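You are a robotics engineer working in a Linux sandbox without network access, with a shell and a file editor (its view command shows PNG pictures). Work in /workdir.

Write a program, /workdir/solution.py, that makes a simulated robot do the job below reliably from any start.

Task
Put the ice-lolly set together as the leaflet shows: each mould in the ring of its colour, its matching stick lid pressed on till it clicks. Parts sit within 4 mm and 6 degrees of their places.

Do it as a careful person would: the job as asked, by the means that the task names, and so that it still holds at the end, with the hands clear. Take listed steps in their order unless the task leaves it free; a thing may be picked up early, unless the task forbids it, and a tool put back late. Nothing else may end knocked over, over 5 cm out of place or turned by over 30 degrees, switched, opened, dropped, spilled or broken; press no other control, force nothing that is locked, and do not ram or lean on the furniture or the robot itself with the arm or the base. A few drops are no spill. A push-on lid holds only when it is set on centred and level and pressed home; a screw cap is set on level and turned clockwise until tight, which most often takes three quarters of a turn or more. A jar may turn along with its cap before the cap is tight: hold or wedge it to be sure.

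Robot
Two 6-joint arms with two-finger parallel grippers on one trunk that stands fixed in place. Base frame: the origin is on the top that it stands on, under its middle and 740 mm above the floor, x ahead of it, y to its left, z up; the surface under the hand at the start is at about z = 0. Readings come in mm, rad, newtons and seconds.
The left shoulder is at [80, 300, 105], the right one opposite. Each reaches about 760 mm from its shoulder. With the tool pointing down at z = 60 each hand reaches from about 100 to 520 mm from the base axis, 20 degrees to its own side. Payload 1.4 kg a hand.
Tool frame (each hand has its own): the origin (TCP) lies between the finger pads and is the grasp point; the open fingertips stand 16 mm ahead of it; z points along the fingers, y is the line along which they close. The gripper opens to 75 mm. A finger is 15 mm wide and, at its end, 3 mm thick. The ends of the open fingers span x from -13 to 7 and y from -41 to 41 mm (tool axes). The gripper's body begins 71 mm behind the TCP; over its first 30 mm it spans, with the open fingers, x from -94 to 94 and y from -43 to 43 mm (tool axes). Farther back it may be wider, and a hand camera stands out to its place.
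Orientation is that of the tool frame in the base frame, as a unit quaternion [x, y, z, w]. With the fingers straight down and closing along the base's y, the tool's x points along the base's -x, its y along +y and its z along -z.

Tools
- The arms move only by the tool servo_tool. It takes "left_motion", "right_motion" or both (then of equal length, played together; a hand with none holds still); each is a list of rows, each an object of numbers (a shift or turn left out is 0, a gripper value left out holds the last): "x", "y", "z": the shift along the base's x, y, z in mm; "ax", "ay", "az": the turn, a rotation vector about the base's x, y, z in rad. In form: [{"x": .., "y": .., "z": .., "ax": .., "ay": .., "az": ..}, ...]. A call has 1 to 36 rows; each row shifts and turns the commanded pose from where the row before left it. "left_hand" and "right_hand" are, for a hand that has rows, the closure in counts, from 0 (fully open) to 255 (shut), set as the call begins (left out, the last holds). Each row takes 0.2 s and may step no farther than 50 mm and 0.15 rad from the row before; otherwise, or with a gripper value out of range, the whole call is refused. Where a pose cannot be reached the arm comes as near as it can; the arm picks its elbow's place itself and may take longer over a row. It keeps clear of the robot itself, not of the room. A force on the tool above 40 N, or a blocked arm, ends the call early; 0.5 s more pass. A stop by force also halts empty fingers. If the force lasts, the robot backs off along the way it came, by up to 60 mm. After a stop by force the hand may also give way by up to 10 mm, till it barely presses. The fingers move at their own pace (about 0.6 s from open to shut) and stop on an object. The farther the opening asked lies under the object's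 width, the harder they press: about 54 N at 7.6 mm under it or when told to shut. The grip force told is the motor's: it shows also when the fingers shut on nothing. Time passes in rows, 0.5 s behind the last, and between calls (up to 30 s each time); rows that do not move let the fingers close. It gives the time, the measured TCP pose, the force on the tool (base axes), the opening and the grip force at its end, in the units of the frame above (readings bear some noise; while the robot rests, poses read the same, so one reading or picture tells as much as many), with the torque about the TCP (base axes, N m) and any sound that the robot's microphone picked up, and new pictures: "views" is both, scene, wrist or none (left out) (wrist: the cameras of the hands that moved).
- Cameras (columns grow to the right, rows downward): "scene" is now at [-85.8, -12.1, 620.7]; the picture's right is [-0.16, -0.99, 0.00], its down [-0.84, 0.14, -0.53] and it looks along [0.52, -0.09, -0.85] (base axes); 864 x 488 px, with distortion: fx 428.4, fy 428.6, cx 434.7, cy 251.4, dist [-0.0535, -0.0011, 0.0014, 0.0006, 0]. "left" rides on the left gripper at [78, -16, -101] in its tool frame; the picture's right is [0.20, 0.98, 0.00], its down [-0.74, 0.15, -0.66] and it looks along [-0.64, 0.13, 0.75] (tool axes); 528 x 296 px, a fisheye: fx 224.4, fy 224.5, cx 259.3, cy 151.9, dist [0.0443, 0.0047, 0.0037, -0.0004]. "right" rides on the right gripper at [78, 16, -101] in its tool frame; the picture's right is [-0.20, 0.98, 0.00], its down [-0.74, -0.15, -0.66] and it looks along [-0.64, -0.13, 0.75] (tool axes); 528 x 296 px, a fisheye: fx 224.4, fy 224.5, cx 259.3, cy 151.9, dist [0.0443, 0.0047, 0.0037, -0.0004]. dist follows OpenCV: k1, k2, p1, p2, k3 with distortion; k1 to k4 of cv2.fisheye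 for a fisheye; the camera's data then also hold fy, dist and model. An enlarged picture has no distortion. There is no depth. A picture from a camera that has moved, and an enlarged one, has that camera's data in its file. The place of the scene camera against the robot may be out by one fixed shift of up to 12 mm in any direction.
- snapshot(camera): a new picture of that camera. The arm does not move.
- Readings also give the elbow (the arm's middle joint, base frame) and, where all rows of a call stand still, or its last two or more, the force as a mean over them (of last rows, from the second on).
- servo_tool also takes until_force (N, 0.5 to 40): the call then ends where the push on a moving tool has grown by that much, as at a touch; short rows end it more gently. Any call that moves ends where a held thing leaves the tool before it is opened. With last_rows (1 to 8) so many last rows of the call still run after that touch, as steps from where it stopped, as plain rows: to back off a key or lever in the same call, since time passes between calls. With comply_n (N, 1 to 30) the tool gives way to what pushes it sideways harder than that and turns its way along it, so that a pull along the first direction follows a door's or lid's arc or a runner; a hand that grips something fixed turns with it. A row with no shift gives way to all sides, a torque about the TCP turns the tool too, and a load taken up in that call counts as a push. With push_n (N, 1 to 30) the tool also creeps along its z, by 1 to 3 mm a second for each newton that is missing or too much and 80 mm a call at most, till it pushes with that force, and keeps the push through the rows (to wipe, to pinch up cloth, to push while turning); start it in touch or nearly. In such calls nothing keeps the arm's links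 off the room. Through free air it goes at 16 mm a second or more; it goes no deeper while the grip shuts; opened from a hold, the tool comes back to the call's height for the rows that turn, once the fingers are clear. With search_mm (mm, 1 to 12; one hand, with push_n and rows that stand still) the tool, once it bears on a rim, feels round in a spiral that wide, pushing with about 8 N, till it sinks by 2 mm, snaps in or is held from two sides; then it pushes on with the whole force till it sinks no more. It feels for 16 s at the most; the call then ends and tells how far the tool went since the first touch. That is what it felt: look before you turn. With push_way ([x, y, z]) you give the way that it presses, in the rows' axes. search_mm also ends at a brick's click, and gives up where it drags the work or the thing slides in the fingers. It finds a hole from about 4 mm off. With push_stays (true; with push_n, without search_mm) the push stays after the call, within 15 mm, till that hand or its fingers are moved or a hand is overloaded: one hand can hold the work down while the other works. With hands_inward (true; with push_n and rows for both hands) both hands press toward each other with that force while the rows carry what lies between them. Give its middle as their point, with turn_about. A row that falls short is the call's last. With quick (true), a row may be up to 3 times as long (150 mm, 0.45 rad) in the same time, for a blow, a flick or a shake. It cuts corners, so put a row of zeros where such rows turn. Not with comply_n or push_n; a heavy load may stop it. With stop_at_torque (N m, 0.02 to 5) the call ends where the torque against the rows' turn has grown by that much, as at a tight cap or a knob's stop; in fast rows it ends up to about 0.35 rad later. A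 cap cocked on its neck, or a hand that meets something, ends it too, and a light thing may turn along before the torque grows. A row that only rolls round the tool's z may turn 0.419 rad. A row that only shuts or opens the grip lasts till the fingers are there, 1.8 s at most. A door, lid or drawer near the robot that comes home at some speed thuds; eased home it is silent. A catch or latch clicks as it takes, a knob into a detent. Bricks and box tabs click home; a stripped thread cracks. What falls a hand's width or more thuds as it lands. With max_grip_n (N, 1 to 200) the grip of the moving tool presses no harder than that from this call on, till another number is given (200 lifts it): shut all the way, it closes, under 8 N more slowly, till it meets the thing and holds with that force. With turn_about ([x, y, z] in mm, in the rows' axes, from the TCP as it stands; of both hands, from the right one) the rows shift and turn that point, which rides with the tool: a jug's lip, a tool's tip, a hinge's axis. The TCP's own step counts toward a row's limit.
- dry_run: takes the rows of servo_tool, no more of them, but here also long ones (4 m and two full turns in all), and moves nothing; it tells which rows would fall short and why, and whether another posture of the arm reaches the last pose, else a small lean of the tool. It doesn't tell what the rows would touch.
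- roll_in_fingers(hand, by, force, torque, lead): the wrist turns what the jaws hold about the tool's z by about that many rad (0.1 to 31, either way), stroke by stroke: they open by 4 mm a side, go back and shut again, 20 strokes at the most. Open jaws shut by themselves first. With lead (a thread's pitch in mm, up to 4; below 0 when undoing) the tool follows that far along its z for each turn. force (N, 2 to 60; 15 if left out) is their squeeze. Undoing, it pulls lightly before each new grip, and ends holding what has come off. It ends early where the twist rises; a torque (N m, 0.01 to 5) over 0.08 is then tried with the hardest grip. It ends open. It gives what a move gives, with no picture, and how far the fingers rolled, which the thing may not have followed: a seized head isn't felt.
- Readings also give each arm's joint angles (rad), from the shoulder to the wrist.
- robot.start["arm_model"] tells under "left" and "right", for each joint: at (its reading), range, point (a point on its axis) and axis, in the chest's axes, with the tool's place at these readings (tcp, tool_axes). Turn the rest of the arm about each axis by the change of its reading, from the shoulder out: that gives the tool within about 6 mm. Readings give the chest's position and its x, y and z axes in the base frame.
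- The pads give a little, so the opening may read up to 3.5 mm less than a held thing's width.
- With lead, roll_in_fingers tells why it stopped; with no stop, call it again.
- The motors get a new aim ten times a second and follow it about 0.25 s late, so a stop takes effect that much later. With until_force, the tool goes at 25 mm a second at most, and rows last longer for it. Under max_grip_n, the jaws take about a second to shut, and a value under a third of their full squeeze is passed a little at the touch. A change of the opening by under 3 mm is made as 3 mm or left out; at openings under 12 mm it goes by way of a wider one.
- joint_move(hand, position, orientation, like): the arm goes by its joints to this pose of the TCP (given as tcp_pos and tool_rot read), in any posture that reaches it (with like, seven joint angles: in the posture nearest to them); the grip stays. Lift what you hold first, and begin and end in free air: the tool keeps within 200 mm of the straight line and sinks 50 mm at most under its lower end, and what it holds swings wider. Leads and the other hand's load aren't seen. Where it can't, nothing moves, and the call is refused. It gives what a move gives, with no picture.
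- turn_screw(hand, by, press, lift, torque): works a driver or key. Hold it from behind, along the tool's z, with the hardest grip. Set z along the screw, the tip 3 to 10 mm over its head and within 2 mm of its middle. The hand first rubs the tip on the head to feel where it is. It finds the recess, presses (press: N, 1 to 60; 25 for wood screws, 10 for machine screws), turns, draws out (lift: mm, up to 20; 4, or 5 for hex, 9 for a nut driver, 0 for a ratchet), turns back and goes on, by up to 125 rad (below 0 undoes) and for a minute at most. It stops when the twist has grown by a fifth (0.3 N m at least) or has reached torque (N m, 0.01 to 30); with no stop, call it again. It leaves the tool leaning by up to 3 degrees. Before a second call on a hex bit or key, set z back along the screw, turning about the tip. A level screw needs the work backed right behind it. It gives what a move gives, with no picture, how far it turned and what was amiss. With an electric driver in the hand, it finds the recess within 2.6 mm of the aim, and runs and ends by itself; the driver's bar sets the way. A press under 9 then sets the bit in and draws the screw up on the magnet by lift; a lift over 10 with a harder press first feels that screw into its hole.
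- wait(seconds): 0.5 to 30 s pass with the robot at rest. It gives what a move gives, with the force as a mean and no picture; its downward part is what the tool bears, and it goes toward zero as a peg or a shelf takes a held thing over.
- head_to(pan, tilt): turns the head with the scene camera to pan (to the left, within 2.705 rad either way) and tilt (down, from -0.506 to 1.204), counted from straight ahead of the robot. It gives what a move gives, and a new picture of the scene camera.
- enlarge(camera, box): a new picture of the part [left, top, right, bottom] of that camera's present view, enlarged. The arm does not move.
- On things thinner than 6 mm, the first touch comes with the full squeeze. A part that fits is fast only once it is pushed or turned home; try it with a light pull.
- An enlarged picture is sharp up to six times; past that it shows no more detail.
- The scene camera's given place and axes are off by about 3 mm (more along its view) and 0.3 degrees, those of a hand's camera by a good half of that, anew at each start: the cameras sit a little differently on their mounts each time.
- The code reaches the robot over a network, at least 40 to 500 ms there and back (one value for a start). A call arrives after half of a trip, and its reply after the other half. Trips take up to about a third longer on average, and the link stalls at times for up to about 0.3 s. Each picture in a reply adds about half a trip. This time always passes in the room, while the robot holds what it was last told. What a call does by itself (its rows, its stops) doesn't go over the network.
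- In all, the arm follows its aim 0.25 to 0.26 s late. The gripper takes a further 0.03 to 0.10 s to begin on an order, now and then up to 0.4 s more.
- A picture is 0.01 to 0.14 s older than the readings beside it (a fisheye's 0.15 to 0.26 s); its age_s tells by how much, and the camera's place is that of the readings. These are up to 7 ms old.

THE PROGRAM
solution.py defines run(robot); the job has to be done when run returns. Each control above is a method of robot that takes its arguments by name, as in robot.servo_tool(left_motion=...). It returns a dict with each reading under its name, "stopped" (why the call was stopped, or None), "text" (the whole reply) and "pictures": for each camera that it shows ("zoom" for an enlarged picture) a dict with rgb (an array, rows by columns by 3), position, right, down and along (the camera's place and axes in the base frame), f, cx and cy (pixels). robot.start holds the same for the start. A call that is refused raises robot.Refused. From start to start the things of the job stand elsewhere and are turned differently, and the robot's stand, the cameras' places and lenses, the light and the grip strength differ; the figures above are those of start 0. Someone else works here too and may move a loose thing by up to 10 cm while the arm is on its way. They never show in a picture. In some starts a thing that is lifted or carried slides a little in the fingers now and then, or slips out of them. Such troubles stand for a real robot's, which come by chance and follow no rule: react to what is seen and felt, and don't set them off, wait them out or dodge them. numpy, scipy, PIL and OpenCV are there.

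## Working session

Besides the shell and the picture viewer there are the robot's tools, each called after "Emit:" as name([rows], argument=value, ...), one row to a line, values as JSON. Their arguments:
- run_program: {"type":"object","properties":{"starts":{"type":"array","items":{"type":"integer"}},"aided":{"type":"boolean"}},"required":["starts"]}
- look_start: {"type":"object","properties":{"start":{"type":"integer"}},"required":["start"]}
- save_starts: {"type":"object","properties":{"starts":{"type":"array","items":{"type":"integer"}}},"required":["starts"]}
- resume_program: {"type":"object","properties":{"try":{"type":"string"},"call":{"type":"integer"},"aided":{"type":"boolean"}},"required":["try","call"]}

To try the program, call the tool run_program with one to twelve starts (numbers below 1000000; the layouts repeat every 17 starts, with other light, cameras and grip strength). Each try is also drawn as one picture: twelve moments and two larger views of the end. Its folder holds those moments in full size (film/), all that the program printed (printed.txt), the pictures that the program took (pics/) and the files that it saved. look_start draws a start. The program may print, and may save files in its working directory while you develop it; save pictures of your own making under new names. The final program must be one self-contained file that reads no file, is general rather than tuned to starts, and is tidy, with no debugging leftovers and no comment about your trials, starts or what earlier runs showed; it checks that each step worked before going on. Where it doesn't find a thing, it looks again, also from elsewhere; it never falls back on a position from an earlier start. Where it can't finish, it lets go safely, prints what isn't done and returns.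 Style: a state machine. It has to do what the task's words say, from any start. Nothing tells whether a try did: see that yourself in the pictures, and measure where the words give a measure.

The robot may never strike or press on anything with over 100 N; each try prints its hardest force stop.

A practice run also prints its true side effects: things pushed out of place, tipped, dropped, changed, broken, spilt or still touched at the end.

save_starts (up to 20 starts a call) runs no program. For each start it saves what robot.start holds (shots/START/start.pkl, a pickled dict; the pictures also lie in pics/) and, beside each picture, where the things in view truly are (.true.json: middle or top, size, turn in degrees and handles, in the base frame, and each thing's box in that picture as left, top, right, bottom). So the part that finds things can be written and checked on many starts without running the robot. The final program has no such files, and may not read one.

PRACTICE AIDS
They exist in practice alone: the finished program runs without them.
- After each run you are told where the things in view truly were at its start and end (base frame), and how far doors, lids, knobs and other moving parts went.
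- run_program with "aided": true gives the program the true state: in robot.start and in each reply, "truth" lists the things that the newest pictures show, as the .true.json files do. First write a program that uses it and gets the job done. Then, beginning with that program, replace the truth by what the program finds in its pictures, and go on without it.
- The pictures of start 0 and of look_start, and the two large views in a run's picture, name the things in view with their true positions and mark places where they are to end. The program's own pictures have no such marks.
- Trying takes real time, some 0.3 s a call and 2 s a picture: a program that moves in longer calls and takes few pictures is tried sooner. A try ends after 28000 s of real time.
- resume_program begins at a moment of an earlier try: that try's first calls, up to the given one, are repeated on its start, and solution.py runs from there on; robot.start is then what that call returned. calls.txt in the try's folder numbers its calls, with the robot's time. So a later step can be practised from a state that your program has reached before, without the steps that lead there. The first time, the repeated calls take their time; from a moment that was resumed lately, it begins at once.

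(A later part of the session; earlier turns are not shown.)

```bash
cd /workdir && cat src/p6_planning.py
```

```text
# ---------------------------------------------------------------------------
# Planning ways through free space
# ---------------------------------------------------------------------------

RANDOM = np.random.default_rng(0)
NOTHING = np.zeros((0, 3))
PARK = np.array([0.0, -0.7, 1.9, -0.6, 0.0, 0.0])


def shortest_way(nodes, free):
    """The nodes on the shortest free way from the first joint vector to the second, or None."""
    lengths = norm((nodes[:, None] - nodes) * (400, 450, 350, 220, 170, 100)) + 20
    checked = set()
    for _ in range(200):
        before = dijkstra(lengths, indices=1, return_predecessors=True)[1]
        if before[0] < 0:
            break
        way = [0]
        while way[-1] != 1:
            way.append(before[way[-1]])
        for a, b in zip(way, way[1:]):
            if (a, b) not in checked and not free(np.linspace(nodes[a], nodes[b], 3 + int(lengths[a, b] / 12))).all():
                lengths[a, b] = lengths[b, a] = 0
                break
            checked.add((a, b))
        else:
            return nodes[way[1:]]
    return None


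# The robot refuses to come nearer to its own mast and links than this.
MAST_GUARD = (None, Round([(560, 64), (60, 64)]), MODELS["robot"][0][2])
LINK_GUARD = 15.0


class Space:
    """What one arm has to keep clear of."""

    def __init__(self, arm, members):
        self.arm, self.members, self.obstacles = arm, members, Obstacles(members)

    def plus(self, members):
        return Space(self.arm, self.members + members)

    def own_gaps(self, frames, points):
        return np.minimum(UPPER_LINK.distance(apply(inv(frames[1]), points)),
                          PEDESTAL.distance(apply(inv(frames[0]), points)))

    def gaps(self, q, opening, enough):
        """The least gap round the arm at each joint vector."""
        centres, radii, frames = self.arm.spheres(q, opening)
        own = self.own_gaps(frames, centres[:, len(LINKS):]) - radii[len(LINKS):] - LINK_GUARD
        return np.minimum(self.obstacles.clearance(centres, radii, enough), own.min(-1))

    def load_gaps(self, q, load, enough):
        """The least gap round the points that the hand carries."""
        if len(load) == 0:
            return np.full(len(q), float(enough))
        frames = self.arm.frames(q)
        points = apply(frames[-1], load)
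        return np.minimum(self.obstacles.clearance(points, 0.0, enough), self.own_gaps(frames, points).min(-1))

    def travel(self, goal, load=NOTHING, margin=25.0):
        """Corners of a way to a joint vector. Near both ends it may be as tight as the ends are."""
        arm = self.arm
        ends = np.array([arm.target, goal])
        probes = np.array([(0, 0, 0), (90, 0, -110), (-90, 0, -70)])

        def gaps(q):
            return np.minimum(self.gaps(q, arm.opening, margin), self.load_gaps(q, load, margin))

        end_gaps, end_points = gaps(ends), apply(arm.tool(ends), probes)
        end_gaps, least_room = np.minimum(end_gaps, 0.8 * end_gaps), min(0.0, arm.solve(arm.tool(ends))[1].min())

        def free(q):
            tools = arm.tool(q)
            away = norm(apply(tools, probes)[:, None] - end_points).min(-1)
            needed = np.minimum(share * margin, (end_gaps + 0.15 * share ** 2 * away).min(-1)) - 0.5
            return (gaps(q) >= needed) & (arm.solve(tools)[1] > least_room - 1e-6)

        def inside(q):
            return np.clip(q, arm.low + 0.04, arm.high - 0.04)

        lifted = [inside(arm.solve(shifted(arm.tool(ends), height * EZ))[0]) for height in (30, 65, 110, 170)]
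        raised = np.vstack([ends, *lifted, *(inside(ends - (0, turn, 0, 0, 0, 0)) for turn in (0.15, 0.4))])
        for share, spread in ((1.0, 0.0), (1.0, 0.25), (0.7, 0.12), (0.7, 0.5), (0.45, 0.12), (0.45, 0.35)):
            a, b = raised[RANDOM.integers(len(raised), size=(2, 160))]
            nodes = inside(a + RANDOM.uniform(0, 1, a.shape) ** 2 * (b - a) + RANDOM.normal(0, spread, a.shape))
            way = shortest_way(np.vstack([raised, nodes[free(nodes)][:35]]) if spread else raised, free)
            if way is not None:
                return way
        raise Trouble(f"the {arm.hand} arm finds no free way")

    def lookouts(self, points, margin):
        """Free postures, and how large (1 at 200 mm, 0 if not at all) each point shows to the hand's camera."""
        arm = self.arm
        q = RANDOM.uniform((-1.4, -0.8, 0.8, -0.3, -1.1, -1.9), (1.4, 1.2, 2.5, 1.45, 1.1, 1.9), (40000, 6))
        tools = arm.tool(q)
        keep = (tools[:, 2, 3] > 60) & (tools[:, 2, 3] < 330) & (tools[:, 2, 2] < -0.2)
        q, cameras = q[keep], arm.camera(q[keep])
        x, y, z = np.moveaxis(apply(inv(cameras), points), -1, 0)
        beside_gripper = y < -0.1 * z
        seen = (np.abs(x) < 1.2 * z) & (y > -0.68 * z) & beside_gripper & (z > 140) & (z < 400)
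        size = seen * 200 / np.maximum(norm(np.stack([x, y, z], -1)), 170)
        keep = np.argsort(-size.sum(1))[:900]
        keep = keep[(self.gaps(q[keep], OPEN, margin) >= margin) & (arm.solve(arm.tool(q[keep]))[1] > 0.05)]
        q, size, eyes = q[keep], size[keep], cameras[keep, :3, 3]
        rows, columns = np.nonzero(size)
        line = points[columns, None] + unit(eyes[rows] - points[columns])[:, None] * np.arange(10, 140, 6.0)[:, None]
        size[rows, columns] *= self.obstacles.clearance(line, 0.0, 3.0) >= 3
        return q, size


# ---------------------------------------------------------------------------
# Planning how to take a part and how to put it down
# ---------------------------------------------------------------------------

# Where a part may be held: height along its axis, width, and how much less sure that hold is.
HOLDS = {"mould": ((-7, 42, 0.0), (-36, 36, 0.3)),
         "lid": ((16, 16, 0.0), (22, 16, 0.0), (28, 16, 0.2), (1, 43, 0.7), (-28, 8, 0.5)),
         "plate": ((20, 8, 0.0), (23, 8, 0.2))}
SPARE_OPENING = 14.0
SIDES = spin(2, np.arange(24) * np.pi / 12)


class Grips:
    """Tool poses in a part's frame, with the part's width there and the risk of each."""

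    def __init__(self, poses, widths, risks):
        self.poses, self.widths, self.risks = np.array(poses), np.array(widths, float), np.array(risks, float)
        self.lean = np.arctan2(-self.poses[:, 2, 0], -self.poses[:, 2, 2])


def all_grips(arm, kind):
    """The grips at which the gripper touches the part only with its pads. A lean above 0 has the camera low."""
    part = Thing(kind, HERE)
    flips, depths = ((0.0,), (0, 5, 9)) if part.shape else ((0.0, np.pi), (0,))
    leans = rad(np.arange(-157.5, 160, 7.5 if kind != "mould" else 15) - (7.5 if kind == "mould" else 0))
    rows = [(spin(2, flip) @ pose(height * EZ) @ spin(1, np.pi - lean) @ pose(-depth * EZ),
             width, risk + (depth / 13) ** 2)
            for (height, width, risk), flip, depth, lean in product(HOLDS[kind], flips, depths, leans)]
    poses, widths, risks = (np.array(column) for column in zip(*rows))
    body = Obstacles(part.placed())
    gaps = [body.clearance(apply(poses, arm.gripper_points(widths + spare)), arm.gripper[:, 3], 5.0)
            for spare in (4, SPARE_OPENING)]
    keep = np.minimum(*gaps) > 1.6
    return Grips(poses[keep], widths[keep], risks[keep])


def seating_risks(kind, grips):
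    """How much each grip adds to the risk of seating the part. Seen from straight above, a part hides its seat."""
    risks = ((grips.lean - rad(30)) / rad(55 if kind == "lid" else 80)) ** 2
    risks += 3.0 * (np.abs(grips.lean + rad(37)) < rad(20)) * (kind != "plate")
    return np.where((grips.widths == 16) | (kind != "lid"), risks, np.inf)


def crowding(gap, room):
    """The risk of a pose that leaves the arm that gap (mm) and its joints that room (rad)."""
    return (3.5 / (np.maximum(gap, 0.5) + 1)) ** 2 + 30 * np.maximum(0.5 - gap, 0) + (0.07 / room) ** 2


class Stance:
    """A tool pose on a part, with the corners of the ways out of it for the empty and the loaded hand.

    With a stroke, the fingers do not close: one of them rolls the part along through those shifts.
    """

    def __init__(self, space, part, part_T, tool, width, least_opening, stroke=None):
        self.space, self.arm, self.part_T, self.tool = space, space.arm, part_T, tool
        self.width, self.least_opening, self.stroke = width, least_opening, stroke
        self.around = space.plus(part.placed(part_T))
        self.empty = way_out(self.around, tool, least_opening, NOTHING, False)
        if stroke:
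            self.loaded = self.empty and way_out(space, shifted(tool, stroke[-1]), width, NOTHING, False)
        else:
            load, upright = apply(inv(tool) @ part_T, part.skin()), part_T[2, 2] > 0.93
            self.loaded = self.empty and way_out(space, tool, width, load, upright)

    def __bool__(self):
        return bool(self.loaded)

    def opening(self):
        """The opening that leaves the fingers as far from other things as from the part."""
        q, _ = along(self.arm, self.tool, self.empty)
        extras = [extra for extra in (18, 12, 6) if self.around.gaps(q, self.least_opening + extra, 2.0).min() > 1.5
                  and self.space.gaps(q, self.least_opening + extra, 15.0).min() >= extra / 2 + 3 and not self.stroke]
        return self.least_opening + max(extras, default=0)

    def is_free(self):
        q, room = along(self.arm, self.tool, self.empty)
        return room.min() > 0.005 and self.space.gaps(q, self.arm.opening, 2.0).min() > -1.5


class Place:
    """A part at one pose, with the risk of every grip from every side for one arm."""

    def __init__(self, space, part, T, grips, wanted=True):
        self.space, self.part, self.T, self.grips, self.stances = space, part, T, grips, {}
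        arm = space.arm
        self.tools = T @ (SIDES if part.shape else SIDES[:1]) @ grips.poses[:, None]
        self.risks = np.full(self.tools.shape[:2], np.inf)
        low = apply(self.tools, arm.gripper[arm.gripper[:, 3] > 16, :3])[..., 2].min(-1)
        grip, side = np.nonzero((low > 18) & np.reshape(wanted, (-1, 1)))
        q, room = arm.solve(self.tools[grip, side])
        grip, side, q, room = (column[room > 0.03] for column in (grip, side, q, room))
        if len(q):
            gap = space.gaps(q, grips.widths[grip] + SPARE_OPENING, 15.0)
            self.risks[grip, side] = np.where(gap > 0.5, crowding(gap, room), np.inf)

    def stance(self, grip):
        """The best side for a grip if it has ways out; if not, that side is struck off."""
        side = self.risks[grip].argmin()
        if (grip, side) not in self.stances:
            tool, width = self.tools[grip, side], self.grips.widths[grip]
            self.stances[grip, side] = Stance(self.space, self.part, self.T, tool, width, width + SPARE_OPENING)
        if not self.stances[grip, side]:
            self.risks[grip, side] = np.inf
        return self.stances[grip, side]


def along(arm, tool, way):
    """Solves the arm's joints for a tool that is shifted through the corners of a way."""
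    shifts = np.vstack([dots(a, b, 7.0) for a, b in zip([0 * EZ] + way, way)])
    return arm.solve(shifted(np.tile(tool, (len(shifts), 1, 1)), shifts))


def way_out(space, tool, opening, load, upright):
    """Shifts of the tool that lead into free space and are nowhere much tighter than the start."""
    back = -tool[:3, 2]
    turns = np.arctan2(back[1], back[0]) + np.array(sorted(range(-7, 9), key=abs)) * np.pi / 8
    level = np.c_[np.cos(turns), np.sin(turns), 0 * turns]
    if upright:
        ways = [[height * EZ] for height in (34, 50, 66, 82, 98)]
    elif len(load):
        ways = [[30 * EZ], [8 * EZ, 8 * EZ + 40 * back], [55 * EZ], [16 * EZ]]
        ways += [[up * EZ, 3 * EZ + d * way, 18 * EZ + d * way]
                 for up in (3, 0) for d in (25, 40, 60, 90) for way in level]
    else:
        ways = [[d * unit(back + up * EZ)] for d in (55, 75, 40) for up in (0, 1, 100)]
        ways += [[d * back, d * back + 35 * EZ] for d in (20, 45)]
        ways += [[up * EZ, up * EZ + d * way, up * EZ + d * way + 25 * back]
                 for up in (4, 0) for d in (30, 60) for way in level]
    for way in ways:
        q, room = along(space.arm, tool, way)
        if room.min() > 0.02:
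            gaps = space.gaps(q, opening, 15.0)
            if gaps.min() > min(0.7 * gaps[0], 4.0) and gaps[-1] >= (8 if len(load) else 14):
                gaps = space.load_gaps(q, load, 15.0)
                may_be_in_hole = upright and way[-1][2] < 60 and np.ptp(load, axis=0).max() < 150
                if (upright or gaps.min() > min(gaps[0], 0.0) - 0.7) and gaps[-1] > (12.5 if may_be_in_hole else 6):
                    return way
    return None


# Stretches of a part by which it may be worked out of a tight place: two heights along its axis, its width
# there, and how far (rad) the fingers' closing line may slant along the axis.
STRETCHES = {"mould": ((-10, -4, 42, 0.35), (-52, -22, 36, 0.45)), "plate": (),
             "lid": ((-46, -16, 8, 0.6), (12, 31, 16, 0.6), (1, 3, 43, 0.25))}
STROKE, DIP = 40.0, 9.0


def improved(rate, limits, strides):
    """Random trials within limits, each bettered in ever smaller steps. rate gives their risks and more."""
    low, high = np.array(limits, float).T
    best = RANDOM.uniform(low, high, (12000, len(low)))
    best = best[np.argsort(rate(*best.T)[0])[:16]]
    for scale in np.geomspace(1.5, 0.1, 24):
        changes = RANDOM.normal(0, scale, (20,) + best.shape) * strides * (np.arange(20) > 0)[:, None, None]
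        trials = np.clip(best + changes, low, high)
        best = trials[rate(*trials.reshape(-1, len(low)).T)[0].reshape(20, -1).argmin(0), np.arange(len(best))]
    return zip(*rate(*best.T))


def passage_risks(arm, stations):
    """The risk of each trial, given its stations: the space, the tool's pose and the opening at each."""
    solved = [arm.solve(tools) for _, tools, _ in stations]
    room = np.min([room for _, room in solved], 0)
    risks, good = np.full(len(room), np.inf), np.flatnonzero(room > 0.03)
    if len(good):
        gaps = [space.gaps(q[good], openings[good], 15.0) for (space, _, openings), (q, _) in zip(stations, solved)]
        risks[good] = crowding(np.min(gaps, 0), room[good])
    return risks


def pinches(space, part, low, high, width, leeway):
    """Rough holds on a stretch of a part, each as its risk and what makes up its stance."""
    arm, around, body = space.arm, space.plus(part.placed()), Obstacles(Thing(part.kind, HERE).placed())

    def rate(height, side, skew, lean, depth, spare):
        def grips(slant):
            poses = spin(2, side) @ shifted(spin(0, slant) @ spin(1, lean), height[:, None] * EZ)
            return shifted(poses, -depth[:, None] * poses[:, :3, 2])

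        tools = part.T @ grips(skew * leeway)
        risks = passage_risks(arm, [(around, tools, width + spare), (space, tools, width + spare / 2),
                                    (space, tools, width + 0 * spare), (space, tools @ pose(-40 * EZ), width + spare)])
        good = np.isfinite(risks)
        shut = body.clearance(apply(grips(0.0)[good], arm.gripper_points(width + 4.0)), arm.gripper[:, 3], 1.6)
        risks[good] += 30 * (1.6 - shut)
        return risks + skew ** 2 + (depth / 13) ** 2, tools, width + spare

    limits = ((low, high), (-4, 4), (-1, 1), (-4, 4), (-3, 11), (6, 34))
    return [(risk, space, tool, width, opening)
            for risk, tool, opening in improved(rate, limits, (2, 0.1, 0.2, 0.1, 2, 3))]


def strokes(space, part, way, low, high, width):
    """Strokes that lay a finger over a stretch of a lying part and roll it along a level way, given as for pinches."""
    arm, around = space.arm, space.plus(part.placed())
    stroke, ends = [-DIP * EZ, STROKE * way - DIP * EZ, STROKE * way], arm.gripper[:, 2] > -25

    def rate(height, beyond, above, turn, pitch, roll, across):
        spot, opening = apply(part.T, height[:, None] * EZ), np.abs(across)
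        tools = spin(2, np.arctan2(-way[1], -way[0]) + turn) @ spin(1, np.pi / 2 + pitch) @ spin(2, roll)
        tip = spot + beyond[:, None] * unit(tools[:, :3, 2] * (1, 1, 0)) + above[:, None] * EZ
        tools = shifted(tools, tip - 14 * tools[:, :3, 2] - across[:, None] / 2 * tools[:, :3, 1])
        risks = passage_risks(arm, [(around, tools @ pose(-back * EZ), opening) for back in (0, 10, 22, 40)]
                              + [(space, shifted(tools, shift), opening) for shift in np.linspace(*stroke[:2], 3)])
        finger = apply(shifted(tools, stroke[0]), arm.gripper_points(opening)[:, ends])
        pressed_in = width / 2 - np.min(norm(finger - spot[:, None]) - arm.gripper[ends, 3], 1)
        return risks + np.maximum(DIP / 2 - pressed_in, 0) ** 2 + (8 / beyond) ** 2 + turn ** 2, tools, opening

    limits = ((low, high), (6, 22), (0, 20 + width / 2), (-0.8, 0.8), (0.2, 1.2), (-4, 4), (-OPEN, OPEN))
    return [(risk, space, tool, opening, opening, stroke)
            for risk, tool, opening in improved(rate, limits, (2, 2, 2, 0.1, 0.05, 0.1, 5))]


def squared(hold):
    """How a round part lies in the hand once the pads have turned it square to them."""
    axis, origin = hold[:3, 2], hold[:3, 3]
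    square = axis * ((0, 1, 0) if abs(axis[1]) > 0.7 else (1, 0, 1))
    return turned(hold, turn_from_to(axis, square), origin + ((6 * EZ - origin) @ axis) * axis)


class Move:
    """One carry of a part: where it is taken and, if that is settled, where it is put."""

    def __init__(self, risk, take, put):
        self.risk, self.take, self.put = risk, take, put


def best_move(starts, ends, limit, seating=False):
    """The least risky carry between two places, each given for both arms."""
    extras = [seating_risks(end.part.kind, end.grips) if seating else 0.0 for end in ends]
    for _ in range(60):
        totals = [start.risks.min(1) + end.risks.min(1) + start.grips.risks + extra
                  for start, end, extra in zip(starts, ends, extras)]
        k = int(np.argmin([total.min() for total in totals]))
        grip = totals[k].argmin()
        if not totals[k][grip] < limit:
            break
        take = starts[k].stance(grip)
        put = take and ends[k].stance(grip)
        if put:
            return Move(totals[k][grip], take, put)
    return None


RESTS = {"mould": [resting_pose("mould", 0, 0)] * 3 + [resting_pose("mould", 86.3, 0)], "plate": [pose(6 * EZ)],
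         "lid": [resting_pose("lid", 71, 0), resting_pose("lid", 112.4, 0)]}


def free_spots(part, things, keep_off, eye):
    """Poses on the table or a board, well clear of everything and in sight of the scene camera."""
    faces = [thing.placed()[0] for thing in things if thing.kind in ("table", "mould rack", "lid rack")]
    others = Obstacles([member for member in members_of(things, part) + keep_off
                        if all(member[1] is not face for _, face, _ in faces)])
    skin, rests = part.skin(14.0), RESTS[part.kind]
    middle = np.flatnonzero(norm(skin[:, :2]) < (np.inf if part.shape else 25))
    for x, y, yaw in RANDOM.uniform((130, -640, 0), (560, 520, 2 * np.pi), (6000, 3)):
        T = flat_pose(x, y, 0, yaw) @ rests[RANDOM.integers(len(rests))]
        table, *boards = [np.max(np.abs(apply(inv(F) @ T, skin) - face.middle)[:, :2] - face.half[:2], 1)
                          for _, face, F in faces]
        if table.max() < -60 and all(beyond[middle].max() < -10 or beyond.min() > 10 for beyond in boards):
            T = shifted(T, BOARD_TOP * any(beyond.min() < 0 for beyond in boards) * EZ)
            sight_line = part.middle(T) + np.outer(np.arange(30, 200, 8.0), unit(eye - part.middle(T)))
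            if (others.clearance(apply(T, skin), 0.0, 25.0) >= (25 if part.shape else 12)
                    and others.clearance(sight_line, 0.0, 12.0) >= 12):
                yield T


REGRIP_RISK, GOOD_RISK, POOR_RISK, DEAD_END_RISK, WORST_RISK = 1.2, 2.5, 3.5, 9.0, 16.0


class Planner:
    """Chooses the next carry of a part, given everything on the table."""

    def __init__(self, arms, things):
        self.arms, self.things = arms, things
        self.grips = {(arm, kind): all_grips(arm, kind) for arm in arms for kind in HOLDS}
        self.eye = None
        self.failed = []

    def space(self, arm, *without):
        other_arm = [member for other in self.arms if other is not arm for member in other.members()]
        return Space(arm, members_of(self.things, *without) + other_arm + [MAST_GUARD])

    def places(self, part, T, also=(), wanted=(True, True)):
        places = [Place(self.space(arm, part).plus(list(also)), part, T, self.grips[arm, part.kind], some)
                  for arm, some in zip(self.arms, wanted)]
        for place in places:
            place.risks += self.distrust(place.tools)
        return places

    def distrust(self, tools):
        """The added risk of tool poses like those with which a part could not be taken."""
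        palms = tools[..., :3, :] @ (0, 0, -60, 1)
        return sum(2.0 * (norm(palms - apply(tool, -60 * EZ)) < 25) for tool in self.failed)

    def to_seat(self, part, seat, limit):
        """The carry to the seat or, if that is much safer, to a spot from which the seat is easily reached."""
        starts, ends = self.places(part, part.T), self.places(part, seat)
        direct = best_move(starts, ends, limit, seating=True)
        if direct and direct.risk < GOOD_RISK:
            return direct
        risk = min(self.pick_risk(part), limit)
        rough = risk > POOR_RISK and self.extricate(part, risk - REGRIP_RISK)
        if rough or risk == limit:
            return rough
        return self.aside(part, seat, [], direct.risk - REGRIP_RISK if direct else WORST_RISK) or direct

    def rolling_ways(self, part):
        """The ways along which a lying part is free to roll, each with the risk of taking it afterwards."""
        others, skin = Obstacles(members_of(self.things, part)), apply(part.T, part.skin())
        for way in np.outer((1, -1), unit(np.cross(part.T[:3, 2], EZ))) if abs(part.T[2, 2]) < 0.7 else ():
            gaps = others.clearance(skin + np.linspace(0, STROKE, 5)[:, None, None] * way, 0.0, 1.0)
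            if gaps.min() > min(gaps[0], 0.0) - 1.5:
                yield way, min(self.pick_risk(part, T=shifted(part.T, STROKE * way)), WORST_RISK)

    def extricate(self, part, limit):
        """A rough hold or a stroke with which a part can be got out of a tight place."""
        choices = list(product([self.space(arm, part) for arm in self.arms], STRETCHES[part.kind]))
        trials = [trial for space, stretch in choices for trial in pinches(space, part, *stretch)]
        trials += [(risk + REGRIP_RISK + onward / 2, *how) for way, onward in self.rolling_ways(part) if onward < limit
                   for space, stretch in choices if stretch[2] < 40
                   for risk, *how in strokes(space, part, way, *stretch[:3])]
        trials = [(risk + self.distrust(tool), space, tool, *rest) for risk, space, tool, *rest in trials]
        for risk, space, *how in sorted(trials, key=lambda trial: trial[0]):
            take = risk < limit and Stance(space, part, part.T, *how)
            if take:
                return Move(risk, take, None)
        return None

    def aside(self, part, seat, keep_off, limit=WORST_RISK):
        """The carry to a free spot for which the risk of this and the following carry is least."""
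        starts, ends = self.places(part, part.T), self.places(part, seat)
        if not best_move(starts, starts, 2 * limit):
            return None
        wanted = [np.isfinite(np.minimum(a.risks.min(1), b.risks.min(1))) for a, b in zip(starts, ends)]
        best = None
        for count, T in enumerate(free_spots(part, self.things, keep_off, self.eye)):
            if count > (200 if limit > DEAD_END_RISK or not best else 70 if limit > GOOD_RISK else 0):
                break
            spots = self.places(part, T, keep_off, wanted)
            second = best_move(spots, ends, min(limit, DEAD_END_RISK), seating=True)
            onward = second.risk if second else DEAD_END_RISK
            first = onward < limit and best_move(starts, spots, limit - onward)
            if first:
                best, limit = first, first.risk + onward
        return best

    def pick_risk(self, part, also=(), T=None):
        places = self.places(part, part.T if T is None else T, also)
        move = best_move(places, places, WORST_RISK)
        return move.risk if move else np.inf

    def stance_for(self, arm, part, hold, width, T, limit):
        """How the arm can put down at a pose a part that it holds in that way."""
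        places = [Place(self.space(arm, part), part, T, Grips([inv(hold)], [width], [0.0]))]
        move = best_move(places, places, 2 * limit)
        return move and move.put

    def set_down(self, arm, part, hold, width, seat):
        """Where the arm can lay down the part in its hand, if need be from a small height, to take it again."""
        spots, ends = list(islice(free_spots(part, self.things, [], self.eye), 300)), self.places(part, seat)
        best, least = None, np.inf
        for height, limit in ((0, GOOD_RISK), (4, GOOD_RISK), (10, WORST_RISK)):
            for T in spots:
                put = self.stance_for(arm, part, hold, width, shifted(T, height * EZ), limit)
                if put:
                    second = best_move(self.places(part, T), ends, DEAD_END_RISK, seating=True)
                    onward = second.risk if second else DEAD_END_RISK + min(self.pick_risk(part, T=T), WORST_RISK)
                    risk = height / 4 + onward
                    if risk < least:
                        best, least = put, risk
                if least < GOOD_RISK + height / 4:
                    return best
        return best
```

```bash
cd /workdir && cat src/p5_arm.py; cat ed.py
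```

```text
# ---------------------------------------------------------------------------
# An arm. Its joint readings are off by some degrees, so it is calibrated from
# its own camera's pictures. Joint vectors are readings; poses are true ones.
# ---------------------------------------------------------------------------

class Trouble(Exception):
    """A step did not go as planned."""


OPEN = 75.0
MISHAPS = ("out of reach", "leant on")

# Slices of a finger: place along the tool's z, reach along its -x, thickness.
FINGER = ((14.5, 9, 3), (7, 13, 4.4), (0, 17, 5.5), (-10, 25, 8), (-20, 33, 11), (-31, 43, 16), (-45, 58, 23),
          (-64, 94, 29))

# Spheres round the links: frame, centre, radius.
LINKS = ([(1, (0, 0, z), 52) for z in (140, 200, 264)] + [(2, (-60, 0, z), 50) for z in (15, 60, 125, 190, 245)]
         + [(3, (0, 0, 60), 45), (3, (-64, 0, WRIST), 44)])
UPPER_LINK = Box((-31, -40, -31), (31, 40, UPPER_ARM))
PEDESTAL = Round([(80, 38), (0, 38)])

# How stiffly the motors hold the joints (N mm a rad).
STIFFNESS = np.array([300.0, 300.0, 300.0, 15.0, 15.0, 15.0]) * 1000
JOINT_AXES = (2, 1, 1, 1, 0, 2)

# How far friction makes each joint trail its command, and the tool (shift, turn).
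FRICTION = np.array([2.0, 5.0, 3.0, 10.0, 10.0, 8.0]) / 1000
TRAIL = np.repeat([2.0, 0.008], 3)

# Expected errors of the six joints, of the base (shift, turn) and of the camera's mount (shift, turn).
ERROR_SPREAD = np.r_[np.repeat([0.015, 0.045], 3), 9.0, 9.0, 4.0, np.repeat([0.003, 1.0, 0.003], 3)]


def gripper_spheres(hand):
    """Spheres round the shut gripper: x, y, z, radius and the side to which each moves as it opens."""
    y = 18 if hand == "right" else -18
    return np.array([(x, side * thick / 2, z, thick / 2, side) for z, back, thick in FINGER
                     for x in np.linspace(thick / 2 - back, 7 - thick / 2, 4) for side in (-1, 1)]
                    + [corner for side in (-1, 1)
                       for corner in ((-90, side * 26, -62, 6, side), (-90, side * 42, -82, 4, 0))]
                    + [(x, y, -89, 17, 0) for x in (-80, -55, -30, -5) for y in (-33, 0, 33)]
                    + [(-75, 0, -112, 22, 0)] + [(-44, 0, z, 36, 0) for z in (-115, -145, -175)]
                    + [(x, y * x / 86, -122, 15, 0) for x in (5, 30, 55)] + [(86, y, -113, 24, 0)])


class Arm:
    def __init__(self, robot, hand):
        self.robot, self.hand = robot, hand
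        self.read(robot.start)
        self.target, self.lead, self.aim = self.q, np.zeros(6), forward(hand, self.q)
        self.lens = robot.start["pictures"][hand]
        self.white = white_of(self.lens["rgb"])
        self.mount = inv(self.aim) @ camera_pose(self.lens)
        self.gripper = gripper_spheres(hand)
        self.opening, self.clicks, self.came_by = OPEN, 0, []
        self.low, self.high = JOINT_LOW, JOINT_HIGH
        self.error, self.marks = np.zeros(18), []
        self.postures, self.doubt = [], 32.0       # from where it has been calibrated, and how far (mm) it may be off

    def read(self, reply):
        self.reading = [float(angle) for angle in reply[f"{self.hand}_joint angles"]]
        self.q = joints_from_reading(self.hand, self.reading)
        self.gap = reply[f"{self.hand}_finger_gap"]
        self.force = np.array(reply[f"{self.hand}_ft_force"])

    def base(self):
        return shifted(turned(HERE, self.error[9:12], ARM_BASE[self.hand]), self.error[6:9])

    def tool(self, q=None):
        return self.base() @ forward(self.hand, (self.q if q is None else q) + self.error[:6])

    def mount_fix(self):
        return shifted(turned(HERE, self.error[15:], self.mount[:3, 3]), self.error[12:15])

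    def camera(self, q=None):
        return self.tool(q) @ self.mount_fix() @ self.mount

    def solve(self, T):
        """Joint readings for tool poses, and how far (rad) they stay inside their ranges."""
        q, room = inverse(self.hand, inv(self.base()) @ T)
        q = q - self.error[:6]
        return q, np.minimum(room, np.minimum(q - self.low, self.high - q).min(-1))

    def gripper_points(self, opening):
        return self.gripper[:, :3] + np.multiply.outer(opening, self.gripper[:, 4] / 2)[..., None] * EY

    def frames(self, q):
        """The frames of the links. The error of the base belongs to the hand's readings, not to the shoulder."""
        frames = link_frames(self.hand, q + self.error[:6])
        return frames[:2] + [self.base() @ frame for frame in frames[2:]]

    def spheres(self, q, opening):
        """Centres and radii of the spheres round the links and the gripper, and the frames of the links."""
        frames = self.frames(q)
        links = np.stack([frames[k][..., :3, :] @ (*centre, 1) for k, centre, _ in LINKS], -2)
        centres = np.concatenate([links, apply(frames[-1], self.gripper_points(opening))], -2)
        return centres, np.r_[[radius for _, _, radius in LINKS], self.gripper[:, 3]], frames

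    def members(self):
        """The arm as an obstacle to the other one."""
        centres, radii, _ = self.spheres(self.q, OPEN)
        blocks = [*zip(centres[:len(LINKS)], radii), *((apply(self.tool(), (0, 0, z)), 100) for z in (-130, -60))]
        blocks.append((ARM_BASE[self.hand] + 70 * EZ, 70))
        return [(None, Round([(r, r), (-r, r)]), pose(centre)) for centre, r in blocks]

    # Moving

    def run(self, path, **options):
        """Plays a list of joint vectors, one a row, and tells why it stopped early, if it did."""
        for first in range(0, len(path), 36):
            rows = []
            for T in forward(self.hand, np.array(path[first:first + 36])):
                aim = stepped(T, self.lead)
                rows.append(dict(zip(("x", "y", "z", "ax", "ay", "az"), step_between(self.aim, aim).tolist())))
                self.aim = aim
            reply = self.robot.servo_tool(**{f"{self.hand}_motion": rows}, **options)
            self.read(reply)
            self.clicks += any(line.startswith("heard") and ("snap" in line or "click" in line)
                               for line in reply["text"].splitlines())
            stop = reply["stopped"] or next((words for words in MISHAPS if words in reply["text"]), None)
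            if stop:
                self.target, self.lead, self.aim = self.q, np.zeros(6), forward(self.hand, self.q)
                return stop
        self.target = path[-1]
        return None

    def move(self, path, **options):
        stop = self.run(path, **options)
        if stop:
            raise Trouble(f"the {self.hand} arm was stopped: {stop}")

    def sweep(self, corners):
        """Moves along straight lines between joint vectors, slowing down at each."""
        path, start, self.lead = [], self.target, self.lead - np.clip(self.lead, -TRAIL, TRAIL)
        for end in corners:
            fine = forward(self.hand, np.linspace(start, end, 31))
            shifts, turns = norm(np.diff(fine[:, :3, 3], axis=0)), norm(rotvec(fine[1:] @ inv(fine[:-1])))
            effort = np.maximum(shifts / 44, turns / 0.135)
            effort = np.r_[0, np.cumsum(np.maximum(effort, np.abs(end - start).max() / 30 / 0.15) + 1e-9)]
            t = np.linspace(0, 1, 2 + int(1.55 * effort[-1]))[1:]
            shares = np.interp(t - np.sin(2 * np.pi * t) / (4 * np.pi), effort / effort[-1], np.linspace(0, 1, 31))
            path += list(start + shares[:, None] * (end - start))
            start = end
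        self.came_by = [self.target] + path
        self.move(path + [path[-1]] * 2)
        self.came_by = []

    def retreat(self):
        """Goes back a little along a sweep that was stopped."""
        way, self.came_by = self.came_by, []
        if way:
            self.sweep([way[max(0, np.argmin(norm(np.array(way) - self.q)) - 3)]])

    def glide(self, *poses, step=5.0, touch=None):
        """Moves slowly along straight lines through tool poses, since the soft wrist strays from them at speed.

        With touch (N), it ends where it meets that force, and tells if it did.
        """
        path = [self.target]
        for end in poses:
            start = self.tool(path[-1])
            distance, angle = apart(start, end)
            count = 1 + int(max(distance, 100 * angle) / step)
            q, room = self.solve(blend(start, end, np.arange(1, count + 1) / count))
            if room.min() < -0.01:
                raise Trouble(f"the {self.hand} arm cannot reach that far")
            path += list(q)
        rows = list(path[1:] + FRICTION * np.tanh(np.diff(path, axis=0) / 0.002))
        stop = self.run(rows + [rows[-1], path[-1]], **({"until_force": touch} if touch else {}))
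        if stop and "as was asked" not in stop:
            raise Trouble(f"the {self.hand} arm was stopped: {stop}")
        return bool(stop)

    def miss(self):
        """The shift and turn that are missing to the target."""
        return step_between(forward(self.hand, self.q), forward(self.hand, self.target))

    def settle(self, tolerance=1.3):
        """Leads the command past the target until the soft joints have arrived."""
        for _ in range(3):
            distance, angle = norm(self.miss().reshape(2, 3))
            if max(distance, 110 * angle) < tolerance:
                break
            self.mind_stops()
            if distance > 14:
                raise Trouble(f"the {self.hand} hand is caught on something")
            self.lead = self.lead + 0.8 * self.miss()
            self.move([self.target] * 2)

    def mind_stops(self):
        """A joint whose reading is off may meet its stop early. Its range is then narrowed."""
        lag = inverse(self.hand, self.aim)[0] - self.q
        at_low, at_high = (lag < -0.045) & (self.q < JOINT_LOW + 0.15), (lag > 0.045) & (self.q > JOINT_HIGH - 0.15)
        if np.any(at_low | at_high):
            self.low, self.high = np.where(at_low, self.q, self.low), np.where(at_high, self.q, self.high)
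            self.target, self.lead = self.q, np.zeros(6)
            raise Trouble(f"a joint of the {self.hand} arm is at its stop")

    def anchor(self):
        """Sets the commanded pose afresh if stops have left it elsewhere than is believed. For free air only."""
        if not alike(forward(self.hand, self.q), self.aim, 11, 0.045):
            self.lead, self.aim = np.zeros(6), forward(self.hand, self.target)
            self.read(self.robot.joint_move(hand=self.hand, position=self.aim[:3, 3].tolist(), like=self.reading,
                                            orientation=Rotation.from_matrix(self.aim[:3, :3]).as_quat().tolist()))

    def strain(self, q, point, force):
        """How far the joints' commands must lie beyond the joints for the tool to push with that force."""
        torques = [np.sum(np.cross(point - frame[..., :3, 3], force) * frame[..., :3, axis], -1)
                   for frame, axis in zip(self.frames(q), JOINT_AXES)]
        return np.stack(torques, -1) / STIFFNESS

    def push(self, point, before, after):
        """Changes evenly the force with which the tool pushes down at a point."""
        rest = self.target
        start, end = (rest + self.strain(rest, point, -force * EZ) for force in (before, after))
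        self.move(list(np.linspace(start, end, 2 + int(np.abs(end - start).sum() / 0.06))[1:]) + [end] * 2)
        self.target = rest

    def set_fingers(self, opening):
        self.opening = min(opening, OPEN)
        self.move([self.target] * 4, **{f"{self.hand}_hand": int(round(255 * (1 - self.opening / OPEN)))})

    # Looking

    def view_of(self, picture):
        correction = self.tool() @ self.mount_fix() @ inv(forward(self.hand, self.q))
        return View(picture, self.white, correction @ camera_pose(picture))

    def look(self):
        return self.view_of(self.robot.snapshot(camera=self.hand)["pictures"][self.hand])

    def look_closely(self, points):
        """An enlarged view of the part of the picture that holds the points."""
        lens = View(self.lens, self.white, self.camera())
        pixels = lens.project(points)
        half = np.clip(np.ptp(pixels, axis=0).max() / 2 + 8, 44, 130)
        middle = np.clip((pixels.min(0) + pixels.max(0)) / 2, half, lens.size - half)
        box = [int(n) for n in np.r_[middle - half, middle + half]]
        return self.view_of(self.robot.enlarge(camera=self.hand, box=box)["pictures"]["zoom"])

    def learn(self, view, things, doubt):
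        """Calibrates on the coloured things in a view, and tells how far (mm) they were from where expected."""
        members = [member for thing in things if thing.sure for member in thing.placed() if member[0] in COLOURS]
        eye, expected = pose(view.T[:3, 3]), view.T
        scales = [scale for scale in (45, 35, 25, 18, 12, 8, 5, 3, 2, 1.5, 1, 1) if scale < 1.2 * doubt]
        fit = fit_body([(colour, shape, inv(eye) @ T) for colour, shape, T in members], eye,
                       outlines_near(members, view, 1.5 * doubt), doubt * np.repeat([0.4, 0.002], 3), scales)
        view.T = eye @ inv(fit.T) @ expected
        to_tool, misses = inv(self.tool() @ self.mount_fix()) @ expected @ inv(view.T), []
        for colour, shape, T in members:
            outlines = outlines_near([(colour, shape, T)], view, 5, [m for m in members if m[2] is not T])
            fit = fit_body([(colour, shape, HERE)], T, outlines, (4, 4, 4, 1e-3, 1e-3, 1e-3), (3, 2, 1, 0.7, 0.5))
            if fit.count >= 20 and fit.share > 0.5 and norm(fit.doubt()[:3]) < 3:
                middle = shape.height.mean() * EZ
                self.marks.append((self.q, apply(to_tool @ fit.T, middle), apply(T, middle)))
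                ray = unit(apply(expected @ inv(view.T) @ fit.T, middle) - expected[:3, 3])
                misses.append(norm(np.cross(ray, apply(T, middle) - expected[:3, 3])))
        if misses:
            self.calibrate()
        view.T = self.camera()
        return float(np.median(misses)) if len(misses) >= 3 else None

    def calibrated(self):
        postures, marks = len(self.postures), len(self.marks)
        return postures >= 5 and marks >= 16 and self.doubt <= 8 or postures >= 12

    def calibrate(self):
        q, seen, known = (np.array(column) for column in zip(*self.marks))
        sight = seen - self.mount[:3, 3]
        ray, depth_noise = unit(sight), 1.0 + 0.025 * norm(sight)

        def misfit(error):
            self.error = error
            miss = apply(inv(self.tool(q) @ self.mount_fix()), known[:, None])[:, 0] - seen
            along = np.sum(miss * ray, 1)
            miss = np.c_[(miss - along[:, None] * ray) / 1.5, along / depth_noise]
            return np.r_[(miss / (1 + norm(miss)[:, None] ** 2 / 2) ** 0.25).ravel(), error / ERROR_SPREAD]

        self.error = least_squares(misfit, self.error, x_scale=ERROR_SPREAD, max_nfev=25).x
def sub(p,old,new,count=1):
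    s=open(p).read()
    assert old in s,(p,old[:60])
    open(p,'w').write(s.replace(old,new,count))
def between(p,a,b,new):
    s=open(p).read(); i=s.index(a); j=s.index(b,i) if b else len(s)
    open(p,'w').write(s[:i]+new+s[j:])
```

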